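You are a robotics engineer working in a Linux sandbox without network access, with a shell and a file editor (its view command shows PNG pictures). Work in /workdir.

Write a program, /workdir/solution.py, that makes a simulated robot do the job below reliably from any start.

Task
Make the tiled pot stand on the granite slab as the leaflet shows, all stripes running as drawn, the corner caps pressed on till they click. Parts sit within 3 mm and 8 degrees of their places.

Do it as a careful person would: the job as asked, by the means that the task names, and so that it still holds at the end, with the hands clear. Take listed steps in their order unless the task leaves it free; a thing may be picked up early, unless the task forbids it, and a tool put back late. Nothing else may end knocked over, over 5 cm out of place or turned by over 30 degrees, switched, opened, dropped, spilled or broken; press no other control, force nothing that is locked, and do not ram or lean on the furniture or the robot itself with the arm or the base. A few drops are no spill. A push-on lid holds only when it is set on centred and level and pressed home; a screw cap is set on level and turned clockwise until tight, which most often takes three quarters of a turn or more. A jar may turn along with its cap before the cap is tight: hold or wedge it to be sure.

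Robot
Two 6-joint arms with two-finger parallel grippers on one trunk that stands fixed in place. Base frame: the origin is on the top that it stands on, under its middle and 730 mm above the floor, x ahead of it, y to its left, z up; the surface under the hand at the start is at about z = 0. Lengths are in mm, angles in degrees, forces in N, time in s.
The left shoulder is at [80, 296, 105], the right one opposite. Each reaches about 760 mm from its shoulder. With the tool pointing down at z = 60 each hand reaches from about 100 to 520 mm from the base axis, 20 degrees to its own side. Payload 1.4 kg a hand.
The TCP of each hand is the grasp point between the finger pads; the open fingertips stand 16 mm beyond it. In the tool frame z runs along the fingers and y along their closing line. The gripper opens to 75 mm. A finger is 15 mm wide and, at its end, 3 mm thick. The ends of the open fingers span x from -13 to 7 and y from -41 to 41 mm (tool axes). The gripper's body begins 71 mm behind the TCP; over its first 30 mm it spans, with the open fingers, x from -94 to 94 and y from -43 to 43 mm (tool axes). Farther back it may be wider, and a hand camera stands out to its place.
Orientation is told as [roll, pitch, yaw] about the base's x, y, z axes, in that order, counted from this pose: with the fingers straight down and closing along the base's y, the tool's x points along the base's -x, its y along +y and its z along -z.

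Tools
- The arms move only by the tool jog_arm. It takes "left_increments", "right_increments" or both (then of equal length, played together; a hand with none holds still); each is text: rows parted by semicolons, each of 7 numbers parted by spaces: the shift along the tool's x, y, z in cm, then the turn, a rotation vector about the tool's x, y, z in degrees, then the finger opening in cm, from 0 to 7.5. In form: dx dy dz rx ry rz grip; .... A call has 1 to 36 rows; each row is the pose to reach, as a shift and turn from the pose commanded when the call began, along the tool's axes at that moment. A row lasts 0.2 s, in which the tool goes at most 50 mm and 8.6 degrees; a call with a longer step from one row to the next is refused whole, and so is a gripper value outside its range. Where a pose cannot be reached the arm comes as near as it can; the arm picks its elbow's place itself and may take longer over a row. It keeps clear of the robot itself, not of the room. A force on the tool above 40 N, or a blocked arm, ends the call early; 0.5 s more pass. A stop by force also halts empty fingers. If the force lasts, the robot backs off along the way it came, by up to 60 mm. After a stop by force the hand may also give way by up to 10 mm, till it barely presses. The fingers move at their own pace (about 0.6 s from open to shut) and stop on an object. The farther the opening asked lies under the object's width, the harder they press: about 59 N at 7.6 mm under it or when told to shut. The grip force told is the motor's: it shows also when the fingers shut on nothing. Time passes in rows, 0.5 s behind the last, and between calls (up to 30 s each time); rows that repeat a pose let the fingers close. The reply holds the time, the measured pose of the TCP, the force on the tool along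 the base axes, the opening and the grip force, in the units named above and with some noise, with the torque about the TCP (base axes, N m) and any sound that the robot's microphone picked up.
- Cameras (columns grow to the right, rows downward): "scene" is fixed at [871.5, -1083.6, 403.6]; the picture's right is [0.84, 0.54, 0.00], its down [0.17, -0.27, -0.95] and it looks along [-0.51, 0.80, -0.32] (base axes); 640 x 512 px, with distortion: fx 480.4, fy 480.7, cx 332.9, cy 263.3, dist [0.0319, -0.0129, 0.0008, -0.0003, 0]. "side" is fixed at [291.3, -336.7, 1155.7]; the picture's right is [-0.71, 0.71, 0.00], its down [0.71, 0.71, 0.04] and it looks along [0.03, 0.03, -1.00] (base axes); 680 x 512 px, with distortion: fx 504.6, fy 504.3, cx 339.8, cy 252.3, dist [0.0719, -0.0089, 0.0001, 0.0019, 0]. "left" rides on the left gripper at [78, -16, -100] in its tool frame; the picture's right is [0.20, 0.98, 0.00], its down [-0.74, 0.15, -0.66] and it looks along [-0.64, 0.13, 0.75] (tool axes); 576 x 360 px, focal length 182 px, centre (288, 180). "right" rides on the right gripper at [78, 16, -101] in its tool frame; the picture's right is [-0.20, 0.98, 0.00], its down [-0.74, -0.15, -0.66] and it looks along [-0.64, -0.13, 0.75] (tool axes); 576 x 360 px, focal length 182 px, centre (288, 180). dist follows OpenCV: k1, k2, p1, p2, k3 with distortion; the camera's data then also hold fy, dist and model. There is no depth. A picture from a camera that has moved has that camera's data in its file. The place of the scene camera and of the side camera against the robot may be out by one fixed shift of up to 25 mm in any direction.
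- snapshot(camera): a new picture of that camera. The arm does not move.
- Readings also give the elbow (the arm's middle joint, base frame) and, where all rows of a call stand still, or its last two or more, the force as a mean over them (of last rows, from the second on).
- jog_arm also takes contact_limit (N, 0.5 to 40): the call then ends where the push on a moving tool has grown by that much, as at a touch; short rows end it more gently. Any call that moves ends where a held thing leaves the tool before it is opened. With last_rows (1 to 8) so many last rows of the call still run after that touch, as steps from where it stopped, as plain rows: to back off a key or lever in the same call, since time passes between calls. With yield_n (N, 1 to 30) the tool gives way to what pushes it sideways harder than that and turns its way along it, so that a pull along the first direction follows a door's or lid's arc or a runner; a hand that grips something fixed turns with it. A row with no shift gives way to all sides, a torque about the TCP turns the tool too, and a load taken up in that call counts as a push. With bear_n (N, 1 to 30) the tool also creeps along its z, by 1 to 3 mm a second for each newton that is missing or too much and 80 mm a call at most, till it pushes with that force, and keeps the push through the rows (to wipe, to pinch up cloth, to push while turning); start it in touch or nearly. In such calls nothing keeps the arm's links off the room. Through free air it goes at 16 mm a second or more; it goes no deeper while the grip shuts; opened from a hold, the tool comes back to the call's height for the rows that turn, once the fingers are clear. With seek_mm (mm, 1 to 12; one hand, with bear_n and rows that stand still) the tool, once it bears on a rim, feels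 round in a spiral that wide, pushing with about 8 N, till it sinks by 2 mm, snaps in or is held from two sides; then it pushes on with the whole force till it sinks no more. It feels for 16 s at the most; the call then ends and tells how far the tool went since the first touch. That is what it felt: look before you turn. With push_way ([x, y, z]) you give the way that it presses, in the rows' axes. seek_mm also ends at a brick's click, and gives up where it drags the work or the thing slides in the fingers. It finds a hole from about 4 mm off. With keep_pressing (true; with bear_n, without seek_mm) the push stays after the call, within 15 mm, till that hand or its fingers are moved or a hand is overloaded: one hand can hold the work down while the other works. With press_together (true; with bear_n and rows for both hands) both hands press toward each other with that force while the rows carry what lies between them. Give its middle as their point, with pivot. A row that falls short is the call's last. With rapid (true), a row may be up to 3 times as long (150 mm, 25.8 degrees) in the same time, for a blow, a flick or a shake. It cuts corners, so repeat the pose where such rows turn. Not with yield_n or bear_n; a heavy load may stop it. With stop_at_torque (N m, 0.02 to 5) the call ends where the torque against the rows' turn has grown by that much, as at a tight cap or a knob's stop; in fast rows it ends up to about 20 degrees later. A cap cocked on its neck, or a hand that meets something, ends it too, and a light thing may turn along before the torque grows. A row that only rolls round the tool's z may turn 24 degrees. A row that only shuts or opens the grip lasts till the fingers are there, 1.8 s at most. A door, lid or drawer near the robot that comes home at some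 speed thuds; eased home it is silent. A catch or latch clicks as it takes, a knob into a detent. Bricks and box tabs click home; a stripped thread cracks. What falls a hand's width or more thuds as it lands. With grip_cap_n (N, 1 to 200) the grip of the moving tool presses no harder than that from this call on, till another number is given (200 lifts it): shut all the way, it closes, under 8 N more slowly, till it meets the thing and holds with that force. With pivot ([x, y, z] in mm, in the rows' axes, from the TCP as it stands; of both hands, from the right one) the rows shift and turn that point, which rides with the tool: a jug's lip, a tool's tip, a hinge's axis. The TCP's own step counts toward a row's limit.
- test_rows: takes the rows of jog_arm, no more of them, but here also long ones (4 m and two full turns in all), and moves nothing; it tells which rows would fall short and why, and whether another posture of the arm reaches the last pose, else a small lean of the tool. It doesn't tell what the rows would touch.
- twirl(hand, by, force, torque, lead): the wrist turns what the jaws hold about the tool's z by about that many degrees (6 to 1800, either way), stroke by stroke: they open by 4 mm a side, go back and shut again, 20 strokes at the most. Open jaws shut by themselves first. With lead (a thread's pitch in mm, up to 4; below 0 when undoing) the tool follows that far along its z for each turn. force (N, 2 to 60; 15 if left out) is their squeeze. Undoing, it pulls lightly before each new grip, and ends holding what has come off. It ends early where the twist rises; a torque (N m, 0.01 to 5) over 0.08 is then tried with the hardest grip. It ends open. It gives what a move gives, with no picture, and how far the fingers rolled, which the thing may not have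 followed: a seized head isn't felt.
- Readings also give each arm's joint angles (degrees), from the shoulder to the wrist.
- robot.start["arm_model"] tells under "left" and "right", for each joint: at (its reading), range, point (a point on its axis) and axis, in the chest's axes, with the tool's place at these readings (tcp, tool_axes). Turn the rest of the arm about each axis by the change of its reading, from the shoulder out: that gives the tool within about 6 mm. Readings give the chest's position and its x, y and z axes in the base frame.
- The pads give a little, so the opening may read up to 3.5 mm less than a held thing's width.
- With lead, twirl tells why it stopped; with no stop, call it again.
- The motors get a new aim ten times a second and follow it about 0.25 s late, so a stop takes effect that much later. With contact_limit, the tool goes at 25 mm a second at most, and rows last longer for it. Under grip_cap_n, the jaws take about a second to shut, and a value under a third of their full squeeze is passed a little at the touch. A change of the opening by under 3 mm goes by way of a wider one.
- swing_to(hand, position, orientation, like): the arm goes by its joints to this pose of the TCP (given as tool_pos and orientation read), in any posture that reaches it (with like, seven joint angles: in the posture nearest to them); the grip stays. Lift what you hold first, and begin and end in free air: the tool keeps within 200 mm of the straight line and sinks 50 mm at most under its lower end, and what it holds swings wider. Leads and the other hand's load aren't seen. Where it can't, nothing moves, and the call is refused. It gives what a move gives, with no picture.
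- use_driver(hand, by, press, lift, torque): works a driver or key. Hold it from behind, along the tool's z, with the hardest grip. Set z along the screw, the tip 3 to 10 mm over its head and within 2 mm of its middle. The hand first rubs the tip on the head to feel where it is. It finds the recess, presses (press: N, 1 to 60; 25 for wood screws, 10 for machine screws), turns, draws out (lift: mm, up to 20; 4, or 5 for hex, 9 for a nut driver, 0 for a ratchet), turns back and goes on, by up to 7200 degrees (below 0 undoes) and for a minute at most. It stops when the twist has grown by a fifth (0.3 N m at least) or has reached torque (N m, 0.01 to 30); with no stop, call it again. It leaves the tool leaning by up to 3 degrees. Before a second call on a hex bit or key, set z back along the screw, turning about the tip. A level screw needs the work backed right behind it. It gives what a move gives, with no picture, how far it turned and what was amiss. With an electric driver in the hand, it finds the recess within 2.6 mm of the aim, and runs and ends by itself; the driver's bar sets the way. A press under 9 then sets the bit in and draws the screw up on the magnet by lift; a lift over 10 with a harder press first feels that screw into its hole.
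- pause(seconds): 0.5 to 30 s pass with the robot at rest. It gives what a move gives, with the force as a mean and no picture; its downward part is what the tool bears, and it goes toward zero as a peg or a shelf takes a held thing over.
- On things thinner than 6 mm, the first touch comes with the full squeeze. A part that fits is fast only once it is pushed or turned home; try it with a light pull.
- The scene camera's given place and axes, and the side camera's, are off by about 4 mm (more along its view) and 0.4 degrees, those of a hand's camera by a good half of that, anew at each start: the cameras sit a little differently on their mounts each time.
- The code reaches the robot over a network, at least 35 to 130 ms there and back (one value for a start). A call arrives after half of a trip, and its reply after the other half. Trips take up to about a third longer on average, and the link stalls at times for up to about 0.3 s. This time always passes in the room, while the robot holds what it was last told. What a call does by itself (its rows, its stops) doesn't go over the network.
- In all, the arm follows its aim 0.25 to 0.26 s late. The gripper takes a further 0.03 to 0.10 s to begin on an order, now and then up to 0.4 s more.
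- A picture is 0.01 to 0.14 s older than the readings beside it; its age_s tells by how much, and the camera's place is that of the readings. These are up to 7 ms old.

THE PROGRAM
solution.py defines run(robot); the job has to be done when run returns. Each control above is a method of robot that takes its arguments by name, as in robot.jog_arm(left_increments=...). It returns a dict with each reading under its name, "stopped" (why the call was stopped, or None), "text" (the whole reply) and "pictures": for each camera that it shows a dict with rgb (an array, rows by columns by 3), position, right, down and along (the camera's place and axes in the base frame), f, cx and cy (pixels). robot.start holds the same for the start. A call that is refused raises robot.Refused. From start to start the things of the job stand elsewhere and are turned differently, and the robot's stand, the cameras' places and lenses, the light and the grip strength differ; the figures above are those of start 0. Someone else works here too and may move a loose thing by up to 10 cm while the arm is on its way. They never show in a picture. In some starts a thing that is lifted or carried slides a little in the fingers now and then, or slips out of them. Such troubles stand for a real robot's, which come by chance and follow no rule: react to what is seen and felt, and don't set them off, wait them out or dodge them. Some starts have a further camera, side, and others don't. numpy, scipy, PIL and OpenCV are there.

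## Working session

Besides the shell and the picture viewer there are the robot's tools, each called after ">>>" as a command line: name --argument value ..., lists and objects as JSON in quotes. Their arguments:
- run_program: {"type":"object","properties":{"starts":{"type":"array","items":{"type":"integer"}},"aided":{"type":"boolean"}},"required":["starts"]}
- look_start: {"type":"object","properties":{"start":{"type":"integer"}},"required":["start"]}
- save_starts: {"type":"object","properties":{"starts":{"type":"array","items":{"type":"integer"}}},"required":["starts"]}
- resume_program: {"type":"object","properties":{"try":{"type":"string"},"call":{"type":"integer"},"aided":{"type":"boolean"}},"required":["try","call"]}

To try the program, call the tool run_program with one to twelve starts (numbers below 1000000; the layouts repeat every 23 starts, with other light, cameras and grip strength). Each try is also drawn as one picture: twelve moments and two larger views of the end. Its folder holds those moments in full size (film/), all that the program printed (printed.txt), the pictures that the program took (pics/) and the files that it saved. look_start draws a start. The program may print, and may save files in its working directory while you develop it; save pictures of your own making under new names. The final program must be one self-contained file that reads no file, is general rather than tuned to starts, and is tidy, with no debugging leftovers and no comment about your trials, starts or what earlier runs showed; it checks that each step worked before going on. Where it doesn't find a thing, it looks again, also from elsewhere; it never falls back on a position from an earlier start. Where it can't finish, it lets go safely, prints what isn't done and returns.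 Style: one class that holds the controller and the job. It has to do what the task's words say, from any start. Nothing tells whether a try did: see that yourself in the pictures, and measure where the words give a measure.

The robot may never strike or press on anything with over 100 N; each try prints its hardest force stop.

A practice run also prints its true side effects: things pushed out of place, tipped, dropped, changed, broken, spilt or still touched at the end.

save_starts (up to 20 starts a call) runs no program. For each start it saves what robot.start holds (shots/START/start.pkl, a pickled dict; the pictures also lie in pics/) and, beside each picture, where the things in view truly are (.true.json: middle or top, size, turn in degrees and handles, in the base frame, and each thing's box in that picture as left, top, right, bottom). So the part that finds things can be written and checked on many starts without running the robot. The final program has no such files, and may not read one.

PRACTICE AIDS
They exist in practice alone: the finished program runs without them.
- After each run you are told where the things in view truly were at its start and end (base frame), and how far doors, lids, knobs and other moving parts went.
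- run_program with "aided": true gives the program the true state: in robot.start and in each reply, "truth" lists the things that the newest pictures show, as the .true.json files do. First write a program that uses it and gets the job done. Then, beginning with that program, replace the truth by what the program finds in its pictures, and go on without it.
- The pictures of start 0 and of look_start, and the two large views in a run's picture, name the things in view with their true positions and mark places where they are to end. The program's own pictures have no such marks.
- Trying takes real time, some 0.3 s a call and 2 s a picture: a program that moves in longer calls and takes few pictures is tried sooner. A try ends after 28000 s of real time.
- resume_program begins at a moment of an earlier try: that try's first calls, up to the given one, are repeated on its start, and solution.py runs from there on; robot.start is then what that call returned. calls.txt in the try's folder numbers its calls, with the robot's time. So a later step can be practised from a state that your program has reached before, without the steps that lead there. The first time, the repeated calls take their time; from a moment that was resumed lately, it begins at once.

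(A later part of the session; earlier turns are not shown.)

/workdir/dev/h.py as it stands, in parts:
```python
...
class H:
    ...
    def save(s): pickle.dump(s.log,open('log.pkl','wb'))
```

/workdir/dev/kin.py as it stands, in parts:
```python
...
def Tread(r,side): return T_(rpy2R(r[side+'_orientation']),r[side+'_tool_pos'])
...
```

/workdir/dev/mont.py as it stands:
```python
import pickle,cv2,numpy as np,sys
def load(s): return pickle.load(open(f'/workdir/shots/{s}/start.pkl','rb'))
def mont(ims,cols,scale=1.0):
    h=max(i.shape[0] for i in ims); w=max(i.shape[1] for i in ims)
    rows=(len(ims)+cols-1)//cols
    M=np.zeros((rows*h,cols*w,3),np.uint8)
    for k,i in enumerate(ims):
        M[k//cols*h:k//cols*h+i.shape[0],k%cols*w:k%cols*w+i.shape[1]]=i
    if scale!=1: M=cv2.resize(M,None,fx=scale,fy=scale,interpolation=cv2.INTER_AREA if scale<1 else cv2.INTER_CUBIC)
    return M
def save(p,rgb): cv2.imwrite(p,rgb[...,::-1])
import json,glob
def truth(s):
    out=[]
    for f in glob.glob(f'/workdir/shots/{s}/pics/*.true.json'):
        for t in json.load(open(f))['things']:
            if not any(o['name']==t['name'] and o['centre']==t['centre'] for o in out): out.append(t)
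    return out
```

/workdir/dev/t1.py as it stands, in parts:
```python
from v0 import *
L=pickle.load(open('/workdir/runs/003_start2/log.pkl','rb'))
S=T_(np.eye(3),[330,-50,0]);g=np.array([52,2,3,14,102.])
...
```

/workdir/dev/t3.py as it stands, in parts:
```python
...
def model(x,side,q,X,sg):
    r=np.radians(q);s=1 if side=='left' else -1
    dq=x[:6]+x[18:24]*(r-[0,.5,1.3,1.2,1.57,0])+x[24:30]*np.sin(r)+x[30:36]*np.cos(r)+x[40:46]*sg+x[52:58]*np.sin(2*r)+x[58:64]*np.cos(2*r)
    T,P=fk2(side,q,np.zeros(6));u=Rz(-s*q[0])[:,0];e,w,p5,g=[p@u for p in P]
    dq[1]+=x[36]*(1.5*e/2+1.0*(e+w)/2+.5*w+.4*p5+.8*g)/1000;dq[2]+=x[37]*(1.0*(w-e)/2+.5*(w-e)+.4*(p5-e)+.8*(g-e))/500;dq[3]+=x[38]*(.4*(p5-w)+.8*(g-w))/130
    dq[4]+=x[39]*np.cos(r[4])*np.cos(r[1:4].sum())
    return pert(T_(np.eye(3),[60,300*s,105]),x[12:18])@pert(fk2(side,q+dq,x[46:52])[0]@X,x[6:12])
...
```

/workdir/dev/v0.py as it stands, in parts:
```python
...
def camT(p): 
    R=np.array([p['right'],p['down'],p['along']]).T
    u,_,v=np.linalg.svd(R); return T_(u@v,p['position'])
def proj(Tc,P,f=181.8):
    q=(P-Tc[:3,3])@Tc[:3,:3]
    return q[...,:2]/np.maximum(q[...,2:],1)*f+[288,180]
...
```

View /workdir/dev/a.png

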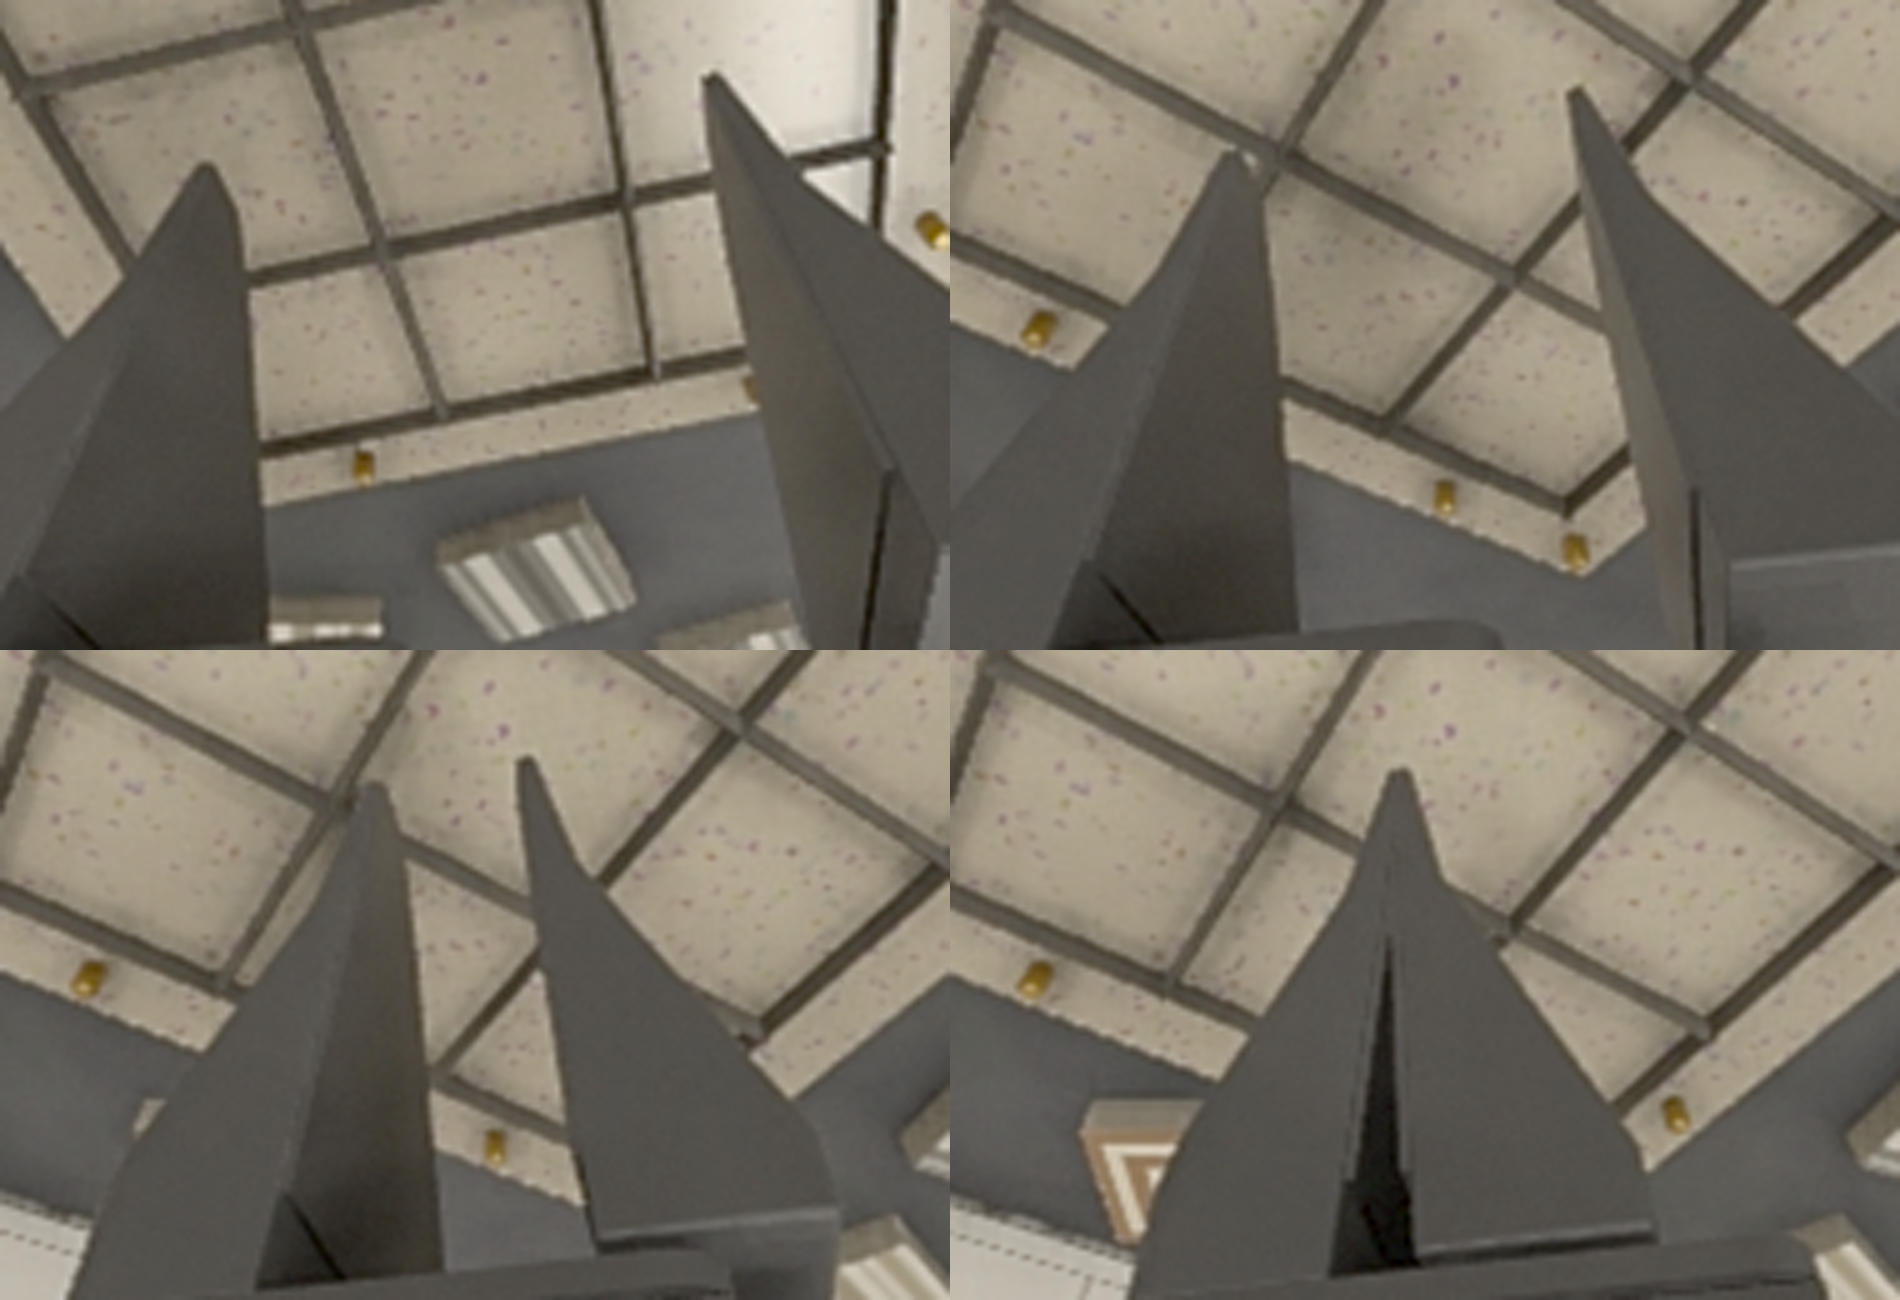

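```bash
cd /workdir/dev; python3 - <<'E'
from v0 import *
np.set_printoptions(precision=1,suppress=True,linewidth=200)
for side in('left','right'):
    A=[]
    for s in range(40):
        d=load(s);A.append(np.linalg.inv(Tread(d,side))@camT(d['pictures'][side]))
    print(side,np.mean(A,0).round(4)[:3].tolist(),np.std(A,0)[:3,3],np.std(A,0)[:3,:3].max().round(4),set(load(s)['pictures'][side]['f'] for s in range(40)))
X=np.mean(A,0)
def tri(obs):
    f=lambda p:np.concatenate([proj(X,np.array([p[0],s*(p[1]+w/2),p[2]]))-.5-(np.array(uv)/5+[189.6,129.6]) for s,w,uv in obs])
    r=least_squares(f,[0,0,0.]);return r.x,np.abs(r.fun).max().round(1)
print('tip',tri([(1,75,(712,74)),(1,50,(626,89)),(1,20,(526,108)),(-1,75,(207,163)),(-1,50,(283,151)),(-1,20,(373,134))]))
print('kink',tri([(1,75,(803,180)),(1,50,(700,200)),(1,20,(582,222)),(1,0,(495,236)),(-1,50,(207,275)),(-1,20,(310,262)),(-1,0,(392,252))]))
print('groove',tri([(1,75,(890,468)),(1,50,(745,490)),(-1,50,(143,570)),(-1,20,(287,542)),(-1,75,(20,578))]))
print('base in',tri([(1,50,(780,565)),(1,20,(598,595)),(1,0,(465,612))]))
print('base out',tri([(1,20,(836,560)),(1,0,(700,574))]))
print('out2',tri([(1,20,(812,470)),(1,0,(684,490)),(-1,0,(222,535)),(-1,20,(122,530))]))
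print('back tip',tri([(-1,75,(236,208)),(-1,50,(310,195)),(-1,20,(400,182))]))
def plane(uv,y):
    d=X[:3,:3]@np.r_[(np.array(uv)/5+[189.6,129.6]-[287.5,179.5])/181.8,1];return X[:3,3]+d*(y-X[1,3])/d[1]
for uv in((236,208),(250,320),(260,450),(268,640)): print(plane(uv,-37.5))
for uv in((705,80),(710,160),(760,430),(805,640)): print(plane(uv,37.5))
# leaflet corners from the side camera via the homography found by SIFT
ref=load(8)['pictures']['side']['rgb']
src=np.float32([[1738-1360,5],[1932-1360,110],[1860-1360,234],[1693-1360,135]]);W,H=800,580
C=np.float32([[0,0],[W,0],[W,H],[0,H]])
R=cv2.warpPerspective(ref,cv2.getPerspectiveTransform(src,C),(W,H),flags=cv2.INTER_CUBIC)
sift=cv2.SIFT_create(contrastThreshold=0.02);k0,d0=sift.detectAndCompute(cv2.cvtColor(R,cv2.COLOR_RGB2GRAY),None)
out={}
for s in range(23):
    p=load(s)['pictures']['side'];im2=cv2.resize(p['rgb'],None,fx=3,fy=3,interpolation=cv2.INTER_CUBIC)
    k,d=sift.detectAndCompute(cv2.cvtColor(im2,cv2.COLOR_RGB2GRAY),None)
    m=[a for a,b in cv2.BFMatcher().knnMatch(d0,d,k=2) if a.distance<0.8*b.distance]
    A=np.float32([k0[a.queryIdx].pt for a in m]);B=np.float32([k[a.trainIdx].pt for a in m])/3
    K=np.array([[p['f'],0,p['cx']],[0,p['fy'],p['cy']],[0,0,1]]);B=cv2.undistortPoints(B[:,None],K,p['dist'])[:,0]
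    Hm,inl=cv2.findHomography(A,B,cv2.RANSAC,.002);A=A[inl[:,0]>0];B=B[inl[:,0]>0];T=camT(p)
    q=np.c_[cv2.perspectiveTransform(C[None],Hm)[0],np.ones(4)]@T[:3,:3].T;g=T[:3,3]-q*T[2,3]/q[:,2:]
    c=(g[2]+g[3])/2;e=g[3]-g[2];yaw=np.degrees(np.arctan2(e[1],e[0]))-90
    def f(x):
        P=np.c_[(1-A[:,1]/H)*x[4]*np.cos(np.radians(x[5])),(.5-A[:,0]/W)*x[3],(1-A[:,1]/H)*x[4]*np.sin(np.radians(x[5]))]@Rz(x[2]).T+[x[0],x[1],0]
        q=(P-T[:3,3])@T[:3,:3];return ((q[:,:2]/q[:,2:]-B)*500).ravel()
    x=least_squares(f,[c[0],c[1],yaw,400,290,55]).x;sl=[t for t in truth(s) if 'slab' in t['name']][0]
    print(s,x,'slab in leaflet frame',(Rz(-x[2])@(sl['centre']-np.r_[x[:2],0]))[:2],'max part x',max((Rz(-x[2])@(t['centre']-np.r_[x[:2],0]))[0] for t in truth(s)).round());out[s]=x
pickle.dump(out,open('leaf.pkl','wb'))
E
```

```text
left [[0.2029, -0.7386, -0.6428, 78.1442], [0.9792, 0.153, 0.1334, -16.2735], [-0.0002, -0.6565, 0.7543, -100.6537]] [0.5 0.4 0.1] 0.0012 {181.8}
right [[-0.2029, -0.7385, -0.643, 78.1377], [0.9792, -0.1531, -0.1331, 16.2295], [-0.0002, -0.6566, 0.7542, -100.6635]] [0.5 0.6 0.2] 0.0012 {181.8}
tip (array([17.9, -2.9, -4.3]), np.float64(6.4))
kink (array([ 16.8,   3.3, -26.2]), np.float64(9.1))
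groove (array([ 20. ,  -2.2, -63. ]), np.float64(9.6))
base in (array([  9.7,   0.3, -64. ]), np.float64(1.6))
base out (array([ 12.5,  18.9, -64.9]), np.float64(0.0))
out2 (array([ 16.2,  18.8, -59. ]), np.float64(3.4))
back tip (array([-3.5,  5.1, 15. ]), np.float64(0.3))
[  3.7 -37.5   4.9]
[ -8.1 -37.5  -6.9]
[-19.8 -37.5 -21.6]
[-33.7 -37.5 -42.7]
[-14.1  37.5  45.5]
[-32.1  37.5  45.1]
[-63.3  37.5   3.1]
[-77.4  37.5 -29.4]
0 [560.4 -80.   45.1 429.  295.   55.9] slab in leaflet frame [-337.   -44.2] max part x -5.0
1 [537.6 -32.7 -45.5 429.7 302.4  57. ] slab in leaflet frame [-227.7   56. ] max part x -35.0
2 [533.  -50.8   0.2 420.4 304.3  60.1] slab in leaflet frame [-203.     1.5] max part x -34.0
3 [623.2 -87.7  46.3 430.9 302.6  56.2] slab in leaflet frame [-176.8   49.8] max part x 32.0
4 [538.9 -43.7  -0.1 425.  306.6  59.9] slab in leaflet frame [-243.9   -8.5] max part x -44.0
5 [561.   -2.   44.9 427.3 307.1  59.9] slab in leaflet frame [-215.    12.4] max part x -57.0
6 [559.9  -5.4  45.2 428.9 303.7  57.3] slab in leaflet frame [-208.3  -15.2] max part x -53.0
7 [541.1 -34.6  -1.7 426.4 301.9  57.6] slab in leaflet frame [-230.9  -11.4] max part x -18.0
8 [570.3   1.4 -45.2 424.6 307.8  60.7] slab in leaflet frame [-226.2  -11.2] max part x -61.0
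9 [543.9 -50.   -0.  429.3 301.4  55.8] slab in leaflet frame [-218.9    8.9] max part x -55.0
10 [524.  -17.9   3.3 429.2 301.9  56.4] slab in leaflet frame [-183.3   86.6] max part x 28.0
11 [556.4  -0.7 -44.9 429.6 305.3  59.3] slab in leaflet frame [-214.4    7.6] max part x 5.0
12 [547.6 211.1  -0.5 425.5 307.4  60.4] slab in leaflet frame [-213.8  -91.1] max part x -51.0
13 [ 545.3 -178.3    0.2  422.6  306.    60. ] slab in leaflet frame [-215.2   29.1] max part x -53.0
14 [535.8 165.8   0.7 426.1 300.3  58.3] slab in leaflet frame [-206.   -13.2] max part x -16.0
15 [481.2   7.4   1.1 429.1 298.5  55. ] slab in leaflet frame [-138.5  -15.6] max part x 30.0
16 [559.3 -72.3  45.1 424.4 306.7  60.3] slab in leaflet frame [-214.3   -2.9] max part x -36.0
17 [546.   74.3  -1.5 427.1 300.6  57.3] slab in leaflet frame [-215.3  -29.8] max part x 5.0
18 [ 538.8 -145.4    0.1  421.6  304.    59.9] slab in leaflet frame [-216.7   12.9] max part x -39.0
19 [549.8 244.2   0.2 426.2 307.7  60.2] slab in leaflet frame [-239.9  -38.5] max part x -33.0
20 [546.3 149.8   0.7 421.3 303.9  60.1] slab in leaflet frame [-216.3    2.7] max part x -56.0
21 [554.7  49.5   0.9 424.6 305.1  59.6] slab in leaflet frame [-223.7    1. ] max part x 17.0
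22 [ 516.  -164.3   -1.9  430.6  302.9   56. ] slab in leaflet frame [-193.7   16.8] max part x -40.0
```

```bash
cd /workdir/dev; python3 - <<'E'
from v0 import *
np.set_printoptions(precision=1,suppress=True,linewidth=200)
X=np.eye(4);X[:3]=[[-0.2029, -0.7385, -0.643, 78.1377], [0.9792, -0.1531, -0.1331, 16.2295], [-0.0002, -0.6566, 0.7542, -100.6635]]
O={'tip':[(1,75,(712,74)),(1,50,(626,89)),(1,20,(526,108)),(-1,75,(207,163)),(-1,50,(283,151)),(-1,20,(373,134))],
'kink':[(1,75,(803,180)),(1,50,(700,200)),(1,20,(582,222)),(1,0,(495,236)),(-1,50,(207,275)),(-1,20,(310,262)),(-1,0,(392,252))],
'groove':[(1,75,(890,468)),(1,50,(745,490)),(-1,50,(143,570)),(-1,20,(287,542)),(-1,75,(20,578))],
'base in':[(1,50,(780,565)),(1,20,(598,595)),(1,0,(465,612))],'base out':[(1,20,(836,560)),(1,0,(700,574))],
'out2':[(1,20,(812,470)),(1,0,(684,490)),(-1,0,(222,535)),(-1,20,(122,530))],'backtip':[(-1,75,(236,208)),(-1,50,(310,195)),(-1,20,(400,182))]}
def f(x): return np.concatenate([proj(X,np.array([p[0],s*(p[1]+w/2)+x[0],p[2]]))-.5-(np.array(uv)/5+[189.6,129.6]) for p,obs in zip(x[1:].reshape(-1,3),O.values()) for s,w,uv in obs])
r=least_squares(f,np.zeros(22));print(r.x[0],np.abs(r.fun).max())
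for k,p in zip(O,r.x[1:].reshape(-1,3)): print(k,p)
def plane(uv,y):
    d=X[:3,:3]@np.r_[(np.array(uv)/5+[189.6,129.6]-[287.5,179.5])/181.8,1];return X[:3,3]+d*(y+r.x[0]-X[1,3])/d[1]
for uv in((212,166),(236,208),(250,320),(260,450),(268,640),(125,355),(20,578)): print(plane(uv,-37.5))
for uv in((705,80),(710,160),(760,430),(805,640),(890,468)): print(plane(uv,37.5))
ims=[]
for s in(25,9,7):
    L=pickle.load(open(f'/workdir/runs/004_start{s}/log.pkl','rb'))
    for side in('left','right'):
        m=np.percentile([r['pictures'][side]['rgb'].mean(2) for n,k,r in L if n=='snapshot' and k['camera']==side],85,axis=0)
        ims.append(np.dstack([m[120:]]*3).astype(np.uint8))
save('a.png',mont(ims[:2],2,1.7))
E
```

```text
-4.39131111394601 3.2339736312022467
tip [ 6.9  1.2 13.4]
kink [  6.8   6.9 -14. ]
groove [  6.4   3.7 -54.3]
base in [  9.7   4.7 -64. ]
base out [ 12.5  23.3 -64.9]
out2 [  0.6  24.8 -48.5]
backtip [-3.5  0.7 15. ]
[  6.8 -41.9  12.6]
[ -2.3 -41.9  13.5]
[-15.2 -41.9   0.8]
[-27.8 -41.9 -15.1]
[-42.9 -41.9 -37.9]
[  8.9 -41.9 -28.2]
[ 10.7 -41.9 -57.4]
[ 4.9 33.1 15.3]
[-9.4 33.1 15. ]
[-34.1  33.1 -18.3]
[-45.2  33.1 -44.2]
[ 19.4  33.1 -62.2]
```

View /workdir/dev/a.png

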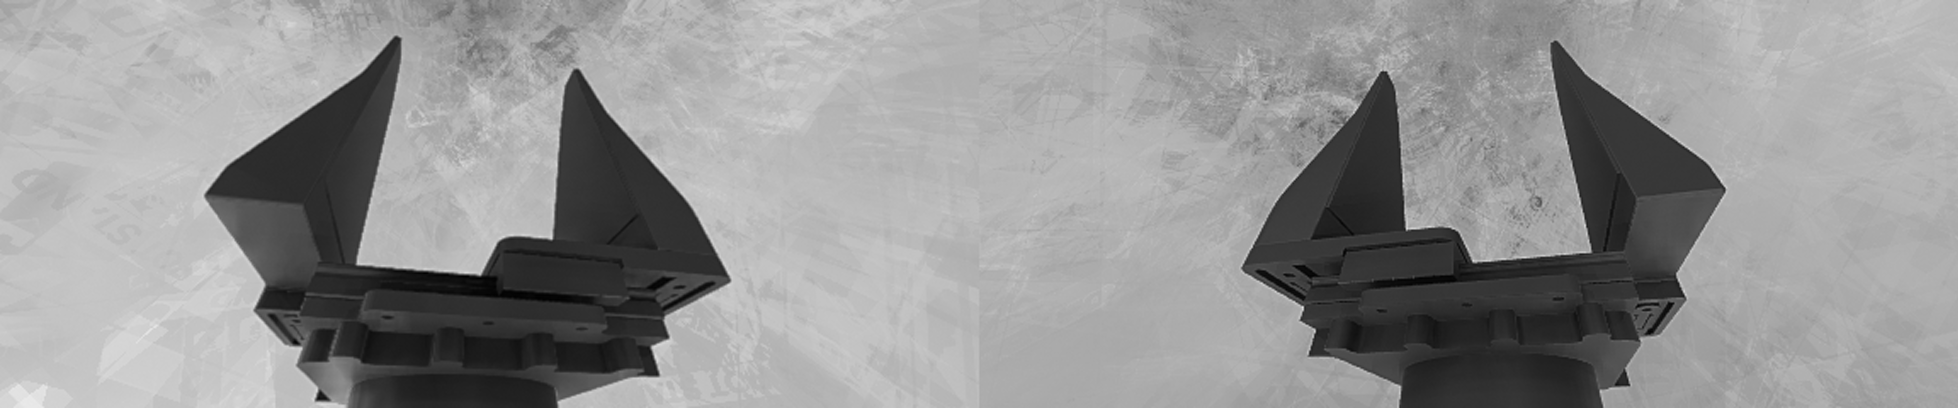

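```bash
cd /workdir/dev; mkdir -p src
cat > src/a_head.py <<'E'
"""Assembles the tiled pot stand: corner caps, edge strips, centre tile, grey tiles, cream tiles.

Lengths are in mm, angles in degrees.  Poses are 4 x 4 matrices; a part's frame lies in the
middle of its underside, with x along its stripes or its length.
"""
import itertools
from functools import lru_cache
from types import SimpleNamespace as Record

import cv2
import numpy as np
from scipy.spatial.transform import Rotation

cv2.setNumThreads(1)

# ---------------------------------------------------------------------------- the kit
SLAB_HALF, SLAB_TOP, PIN_TOP = 102.0, 14.0, 24.0
PITCH, RIB_WIDTH, RIB_HEIGHT = 52.0, 2.5, 4.0
BORDER, DOWEL, HOLE_RADIUS = 90.0, 50.0, 3.6
THICKNESS = 11.0
STEPS = ("cap", "strip", "centre", "grey", "cream")
TILES = ("centre", "grey", "cream")
HALF = {"cap": (9.5, 9.5), "strip": (78.0, 9.0), "centre": (24.0, 24.0),
        "grey": (24.0, 24.0), "cream": (24.0, 24.0)}
# One quarter of the pattern as (x, y, direction); the rest follows by quarter turns.
QUARTER = {"cap": (BORDER, BORDER, 0), "strip": (0, BORDER, 0), "centre": (0, 0, 0),
           "grey": (0, PITCH, 0), "cream": (PITCH, PITCH, 0)}
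# The tiles' bands from the middle outward, as (outer limit, brightness).
BANDS = {"centre": ((7.0, .45), (9.7, 1), (15.0, .45), (19.5, 1), (24, .45)),
         "grey": ((2.9, .35), (7.2, .5), (14.4, 1), (18.0, .5), (21.0, .8), (24, .5)),
         "cream": ((3.6, .55), (8.8, 1), (10.8, .8), (14.2, 1), (19.2, .65), (24, 1))}
LEAFLET_HALF, LEAFLET_LENGTH, LEAFLET_LEAN = 210.0, 297.0, 60.0

# ---------------------------------------------------------------------------- the robot
SIDES = {"left": 1, "right": -1}
JOINT_MIN = np.array([-148, -88, 16, -88, 2, -118.0])
JOINT_MAX = np.array([173, 118, 175, 88, 178, 118.0])
FRICTION = np.array([0.25, 0.65, 0.6, 0.55, 0.55, 0.38])     # lag of a sliding joint
OPEN = 75.0
TIP = 16.0
FOCUS, MIDDLE, PICTURE = 181.8, np.array([287.5, 179.5]), (360, 576)
# A finger's corners as (x, distance from its inner face, z) in the tool frame.
FINGER = np.array([(7, 0, 16), (7, 2.2, 16), (-3, 0, 16), (-3, 2.2, 16), (7, 7, -13),
                   (-28, 0, -15), (-28, 7, -15), (7, 23, -52), (-46, 0, -44), (9, 2, -64),
                   (11, 24, -64), (-60, 23, -60), (-60, 0, -60)], float)

# Colour channels in which an edge is brighter on a known side.
LIGHT, BRASS, ANY = np.full(3, 1 / 3), np.array([0.55, 0, -0.85]), np.zeros(3)


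# ---------------------------------------------------------------------------- geometry
def shift(x=0.0, y=0.0, z=0.0):
    pose = np.eye(4)
    pose[:3, 3] = x, y, z
    return pose


def spin(axis, angle):
    """Turn (or array of turns) about coordinate axis 0, 1 or 2."""
    angle = np.radians(angle)
    pose = np.zeros(np.shape(angle) + (4, 4))
    i, j = (axis + 1) % 3, (axis + 2) % 3
    pose[..., axis, axis] = pose[..., 3, 3] = 1
    pose[..., i, i] = pose[..., j, j] = np.cos(angle)
    pose[..., j, i] = np.sin(angle)
    pose[..., i, j] = -pose[..., j, i]
    return pose


def flat(x, y, yaw, z=0.0):
    return shift(x, y, z) @ spin(2, yaw)


def heading(pose):
    return np.degrees(np.arctan2(pose[..., 1, 0], pose[..., 0, 0]))


def lean(pose):
    return np.degrees(np.arccos(np.clip(pose[2, 2], -1, 1)))


def levelled(pose, z):
    return flat(pose[0, 3], pose[1, 3], heading(pose), z)


def from_vector(vector):
    """Pose from a shift and a rotation vector."""
    pose = shift(*vector[:3])
    pose[:3, :3] = cv2.Rodrigues(np.radians(np.array(vector[3:6], float)))[0]
    return pose


def to_vector(pose):
    turn = Rotation.from_matrix(pose[..., :3, :3]).as_rotvec(degrees=True)
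    return np.concatenate([pose[..., :3, 3], turn], axis=-1)


def inverse(pose):
    return np.linalg.inv(pose)


def carry(pose, points):
    """Points of a frame (or of an array of frames) in its parent's coordinates."""
    return points @ np.swapaxes(pose[..., :3, :3], -1, -2) + pose[..., None, :3, 3]


def length(vectors):
    return np.sqrt(np.sum(np.square(vectors), axis=-1))


def wrap(angle, period=360.0):
    return (angle + period / 2) % period - period / 2


def box_distance(points, pose, half):
    """Signed distance of points from a box that stands on the xy plane of its frame."""
    out = np.abs(carry(inverse(pose), points) - (0, 0, half[2])) - half
    return length(np.maximum(out, 0)) + np.minimum(out.max(axis=-1), 0)


def segment_distance(points, start, end):
    along = end - start
    part = np.clip(np.sum((points - start) * along, -1) / np.sum(along * along, -1), 0, 1)
    return length(points - start - part[..., None] * along)


def half_size(kind):
    return np.array([*HALF[kind], THICKNESS / 2])


# ---------------------------------------------------------------------------- kinematics
def links(side, q):
    """Frames of upper arm, forearm, wrist and tool for joint angles q, from the shoulder."""
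    q = np.moveaxis(np.asarray(q, float), -1, 0)
    upper = spin(2, -side * q[0]) @ shift(x=20) @ spin(1, q[1])
    fore = upper @ shift(z=264) @ spin(1, q[2])
    wrist = fore @ shift(x=-60, z=245) @ spin(1, q[3])
    tool = (wrist @ shift(z=74) @ spin(0, side * (90 - q[4])) @ spin(2, -side * q[5])
            @ shift(x=44, z=166.3))
    return upper, fore, wrist, tool


def to_polar(q):
    """Joint angles with the three pitch joints told as wrist radius, height and pitch."""
    upper, fore = np.radians(q[..., 1]), np.radians(q[..., 1] + q[..., 2])
    polar = np.array(q, float)
    polar[..., 1] = 264 * np.sin(upper) + 245 * np.sin(fore) - 60 * np.cos(fore)
    polar[..., 2] = 264 * np.cos(upper) + 245 * np.cos(fore) + 60 * np.sin(fore)
    polar[..., 3] = q[..., 1:4].sum(axis=-1)
    return polar


def from_polar(polar):
    """The inverse of to_polar; not a number where the wrist is out of reach."""
    radius, height, fore = polar[..., 1], polar[..., 2], np.hypot(60, 245)
    cosine = (radius ** 2 + height ** 2 - 264 ** 2 - fore ** 2) / (2 * 264 * fore)
    bend = np.arccos(np.where(np.abs(cosine) <= 1, cosine, np.nan))
    q = np.array(polar, float)
    q[..., 1] = np.degrees(np.arctan2(radius, height)
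                           - np.arctan2(fore * np.sin(bend), 264 + fore * np.cos(bend)))
    q[..., 2] = np.degrees(bend + np.arctan2(60, 245))
    q[..., 3] = polar[..., 3] - q[..., 1] - q[..., 2]
    return q


def solve_joints(side, tool):
    """Joint angles for a tool pose that is told from the shoulder."""
    hub = (tool @ shift(x=-44, z=-166.3))[..., :3, 3]
    azimuth = np.degrees(np.arctan2(hub[..., 1], hub[..., 0]))
    axes = spin(2, -azimuth) @ tool
    pitch = np.arctan2(axes[..., 0, 2], axes[..., 2, 2]) % (2 * np.pi)
    return from_polar(np.stack([
        -side * azimuth, length(hub[..., :2]) - 20 - 74 * np.sin(pitch),
        hub[..., 2] - 74 * np.cos(pitch), np.degrees(pitch),
        90 + side * np.degrees(np.arcsin(np.clip(axes[..., 1, 2], -1, 1))),
        -side * np.degrees(np.arctan2(axes[..., 1, 0], axes[..., 1, 1]))], axis=-1))


def joint_room(q):
    """Degrees to the nearest joint limit; negative where out of range or reach."""
    return np.nan_to_num(np.minimum(q - JOINT_MIN, JOINT_MAX - q).min(axis=-1), nan=-99)


def joint_errors(q, model):
    """What the joints truly stand beyond their readings: offsets and sag under weight."""
    pitch = np.radians(np.cumsum(q[..., 1:4], axis=-1))
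    wrist = np.sin(pitch[..., 2])
    fore = np.sin(pitch[..., 1] - 0.24) + 0.3 * wrist
    sag = np.stack([0 * wrist, 1.3 * np.sin(pitch[..., 0]) + fore, fore, wrist,
                    np.cos(np.radians(q[..., 4])) * np.cos(pitch[..., 2]), 0 * wrist], axis=-1)
    return model[:6] + model[6:12] * sag


def camera_mount(side):
    axes = np.array([[0.2029 * side, -0.7385, -0.6429], [0.9792, 0.1531 * side, 0.1332 * side],
                     [0.0, -0.6566, 0.7543]])
    mount = shift(78.14, -16.25 * side, -100.66)
    mount[:3, :3] = Rotation.from_matrix(axes).as_matrix()
    return mount


def finger_points(opening):
    """Corners of both fingers in the tool frame."""
    return np.array([(FINGER + (0, opening / 2, 0)) * (1, sign, 1) for sign in (1, -1)])


# ---------------------------------------------------------------------------- pictures
def project(points):
    """Pixels of points in camera coordinates; points behind it land far outside."""
    depth = points[..., 2:]
    return np.where(depth > 5, points[..., :2] / np.maximum(depth, 5) * FOCUS + MIDDLE, -1e3)


def sample(image, pixels):
    pixels = np.clip(pixels, -1e3, 2e3).astype(np.float32)
    grid = pixels.reshape(len(pixels), -1, 2)
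    values = cv2.remap(image, grid, None, cv2.INTER_LINEAR, borderMode=cv2.BORDER_CONSTANT)
    return values.reshape(pixels.shape[:-1] + image.shape[2:])


def fill_hull(mask, pixels, value):
    hull = cv2.convexHull(np.clip(pixels, -3e3, 3e3).astype(np.float32))
    cv2.fillConvexPoly(mask, np.round(hull).astype(np.int32), value)


def straight_edge(start, end, dark_side, channel=LIGHT, spacing=3.0):
    """Samples of an edge, one per row: point, tangent, way to its dark side, channel."""
    start, end = np.array(start, float), np.array(end, float)
    count = max(2, int(length(end - start) / spacing) + 1)
    rest = np.r_[(end - start) / length(end - start), dark_side, channel]
    return np.c_[np.linspace(start, end, count), np.tile(rest, (count, 1))]


def round_edge(centre, radius, angles, outward, channel):
    way = np.c_[np.cos(angles), np.sin(angles), 0 * angles]
    return np.c_[centre + radius * way, np.cross((0, 0, 1), way), outward * way,
                 np.tile(channel, (len(angles), 1))]


def moved_edges(pose, edges):
    turn = pose[:3, :3].T
    return np.c_[carry(pose, edges[:, :3]), edges[:, 3:6] @ turn, edges[:, 6:9] @ turn,
                 edges[:, 9:]]


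def hidden(eye, points, pose, half):
    """Which points a box hides from the eye."""
    local = inverse(pose @ shift(z=THICKNESS / 2))
    start = carry(local, eye[None])
    ray = carry(local, points) - start
    ray[np.abs(ray) < 1e-9] = 1e-9
    near, far = (-half - start) / ray, (half - start) / ray
    enter, leave = np.minimum(near, far).max(axis=1), np.maximum(near, far).min(axis=1)
    return (enter < leave) & (enter < 1) & (leave > 0)


def find_edges(image, clear, pose, edges, reach):
    """Looks across each edge sample for the true edge, up to reach pixels away.

    Returns the samples that can be seen, the pixels found, their normals and whether found.
    """
    points = carry(pose, edges[:, :3])
    pixels = project(points)
    seen = sample(clear, pixels) > 0.99
    if not seen.any():
        return edges[seen], pixels[seen], pixels[seen], seen[seen]
    edges, points, pixels = edges[seen], points[seen], pixels[seen]
    tangent = project(points + 0.1 * edges[:, 3:6] @ pose[:3, :3].T) - pixels
    tangent /= length(tangent)[:, None] + 1e-12
    normal = tangent[:, ::-1] * (-1, 1)
    dark = project(points + 0.1 * edges[:, 6:9] @ pose[:3, :3].T) - pixels
    normal *= np.where(np.sum(dark * normal, 1) < 0, -1, 1)[:, None]
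    offsets = np.arange(-reach - 1, reach + 1.01, 0.5)
    track = pixels[:, None] + normal[:, None] * offsets[:, None]
    profile = sum(sample(image, track + k * tangent[:, None]) for k in (-0.8, 0, 0.8)) / 3
    step = profile[:, :-3] - profile[:, 3:]
    offsets = offsets[:-3] + 0.75
    grey = step.mean(axis=2)
    unsigned = np.sqrt(grey ** 2 + 2 * np.sum((step - grey[..., None]) ** 2, axis=2))
    strength = np.where(edges[:, 9:12].any(axis=1)[:, None],
                        np.einsum("nkc,nc->nk", step, edges[:, 9:12]), unsigned)
    peak = (strength[:, 1:-1] >= strength[:, :-2]) & (strength[:, 1:-1] > strength[:, 2:])
    rating = peak * strength[:, 1:-1] / (1 + (offsets[1:-1] / reach) ** 2)
    best, rows = rating.argmax(axis=1) + 1, np.arange(len(edges))
    before, top, after = (strength[rows, best + k] for k in (-1, 0, 1))
    fine = np.clip(0.5 * (after - before) / np.maximum(2 * top - before - after, 1e-6), -1, 1)
    found = (rating.max(axis=1) > 0) & (top > 4)
    return edges, pixels + normal * (offsets[best] + 0.5 * fine)[:, None], normal, found


def fit_pose(image, clear, pose, edges_of, spread, reaches=(5, 3, 2, 1.5), prior=None):
    """Refines a thing's pose in the camera's frame so that its edges meet the picture's.

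    edges_of gives the edge samples for an eye in the thing's frame; spread is how far the
    pose may lie from the prior, along and about the thing's own axes.
    """
    prior = pose if prior is None else prior
    stiffness = np.diag(1 / np.square(np.array(spread, float)))
    fit = Record(pose=pose, count=0, share=0.0, information=stiffness)
    for reach in reaches:
        edges, pixels, normal, found = find_edges(
            image, clear, pose, edges_of(inverse(pose)[:3, 3]), reach)
        if found.sum() < 6:
            return Record(pose=prior, count=0, share=0.0, information=stiffness)
        points, pixels, normal = edges[found, :3], pixels[found], normal[found]
        for scale in (reach / 2, reach / 3, reach / 4):
            seen = carry(pose, points)
            miss = np.sum((project(seen) - pixels) * normal, axis=1)
            slope = np.c_[normal, -np.sum(normal * seen[:, :2], 1) / seen[:, 2]]
            slope = slope * FOCUS / seen[:, 2:] @ pose[:3, :3]
            jacobian = np.c_[slope, np.radians(np.cross(points, slope))]
            weighted = jacobian.T / (1 + (miss / scale) ** 2) / 0.5 ** 2
            information = weighted @ jacobian + stiffness
            pull = weighted @ miss + stiffness @ to_vector(inverse(prior) @ pose)
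            pose = pose @ from_vector(-np.linalg.solve(information, pull))
        count = int(np.sum(np.abs(miss) < 0.8))
        fit = Record(pose=pose, count=count, share=count / len(edges), information=information)
    return fit
E
cat > f1.py <<'E'
import pickle,sys,glob
exec(open('src/a_head.py').read())
from scipy.optimize import least_squares
np.set_printoptions(precision=2,suppress=True,linewidth=200)
D=[]
for s in(25,9,7):
    L=pickle.load(open(f'/workdir/runs/004_start{s}/log.pkl','rb'))
    for side in('left','right'):
        m=np.percentile([r['pictures'][side]['rgb'] for n,k,r in L if n=='snapshot' and k['camera']==side],85,axis=0).astype(np.float32)
        D.append((len(D),SIDES[side],75,m))
L=pickle.load(open('/workdir/runs/003_start2/log.pkl','rb'))
ims=[r['pictures']['right']['rgb'].astype(np.float32) for n,k,r in L if n=='snapshot' and 'right' in r['pictures']]
print([r['right_gripper_width'] for n,k,r in L if n=='jog_arm'])
D+=[(6,-1,75,np.percentile(ims[:-3],85,axis=0).astype(np.float32)),(6,-1,50,ims[-3]),(6,-1,20,ims[-2])]
# p: tip thickness, kink y,z , out y, back tip x, back x at -15, back x at -38, inner offset, outer x
def edges(p,w,side):
    E=[]
    for sg in(1,-1):
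        f=lambda x,y,z:(x,sg*(y+w/2),z)
        mid=lambda a,b,u,v:(np.array(a)*(1-u)+np.array(b)*u,np.array(a)*(1-v)+np.array(b)*v)
        A,B,C=f(7,p[0],16),f(7,p[1],p[2]),f(p[8],p[3],-45)
        if w/2+p[0]>16 or sg==side:
            pass
        for (a,b),n in((mid(A,B,.1,.9),12),(mid(B,C,.1,.8),10)):
            e=straight_edge(a,b,(0,-sg,0),spacing=np.linalg.norm(a-b)/(n-.5));E.append(e)
        E.append(straight_edge(f(7,p[7]+.7,16),f(7,p[0]-.7,16),(0,0,-1),spacing=5))
        if w>40 or sg==side:
            A,B,C=f(7,p[7],16),f(p[4],p[7],16),f(p[5],p[7],-15)
            for (a,b),n in((mid(A,B,.25,.8),4),(mid(B,C,.1,.9),12)): E.append(straight_edge(a,b,(0,sg,0),spacing=np.linalg.norm(a-b)/(n-.5)))
    return np.vstack(E)
p=np.array([2.2,7,-13,20,-3,-28,0,0,7.]);t=np.zeros((7,3));clear=np.ones(PICTURE,np.float32)
for i,side,w,im in D[:7]:
    X=camera_mount(side);f=fit_pose(im,clear,inverse(X),lambda e:edges(p,w,side),[5,5,5,.01,.01,.01],(10,8,5,3,2));t[i]=inverse(f.pose)[:3,3]-X[:3,3];print(t[i],f.share)
for it in range(4):
    M=[]
    for i,side,w,im in D:
        M.append(find_edges(im,clear,inverse(shift(*t[i])@camera_mount(side)),edges(p,w,side),2))
    def res(x):
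        o=[]
        for (i,side,w,im),(e,px,n,ok) in zip(D,M):
            P=carry(inverse(shift(*x[9+3*i:12+3*i])@camera_mount(side)),edges(x[:9],w,side)[:,:3]);o.append(((project(P)-px)*n).sum(1)[ok])
        return np.concatenate(o+[x[9:]*.1,(x[:9]-[2.2,7,-13,20,-3,-28,0,0,7.])*.1,[x[7]*10,(x[8]-7)*10]])
    r=least_squares(res,np.r_[p,t.ravel()],loss='cauchy',f_scale=.3);p=r.x[:9];t=r.x[9:].reshape(-1,3)
print(p,t,t.mean(0),np.median(np.abs(r.fun)))
print(r.fun[:80])
E
python3 f1.py
```

```text
[75.1, 50.2, 20.1, 0.0]
[-2.21  1.54  1.72] 0.9
[ 1.94  0.33 -3.15] 0.9
[ 1.18  0.96 -0.47] 0.9
[1.45 3.06 0.03] 0.9
[ 3.87 -1.62 -0.63] 0.9
[-1.03  1.82  3.96] 0.8875
[ 0.3   4.83 -1.24] 0.9
[  2.8    7.65 -10.95  22.03  -5.19 -28.94   0.     0.19   7.  ] [[-1.39  1.38  3.12]
 [ 2.75  0.49 -1.43]
 [ 2.03  0.8   0.95]
 [ 2.31  3.24  1.56]
 [ 4.68 -1.77  1.17]
 [-0.18  2.    5.39]
 [ 1.08  4.96  0.54]] [1.61 1.59 1.61] 0.10538867502550656
[ 0.09  0.06  0.    0.08  0.09  0.12  0.05 -0.02 -0.02  0.07  0.02  0.07  0.02 -0.   -0.06 -0.09 -0.08 -0.08 -0.07 -0.11 -0.15 -0.11 -0.12 -0.02 -0.2  -0.14 -0.04 -0.01 -0.23 -0.23 -0.32  0.1   0.04
  0.09  0.23  0.16 -0.1   0.14  0.15 -0.03 -0.    0.02 -0.02 -0.02 -0.08 -0.12 -0.07 -0.04 -0.05 -0.02 -0.02 -0.13  0.01 -0.03  0.06  0.16  0.01  0.02  0.12  0.05  0.07  0.09  0.04  0.3   0.03  0.18
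  0.21  0.21  0.08 -0.07 -0.04  0.19  0.12  0.03 -0.01 -0.23 -0.2  -0.34 -0.55 -0.68]
```

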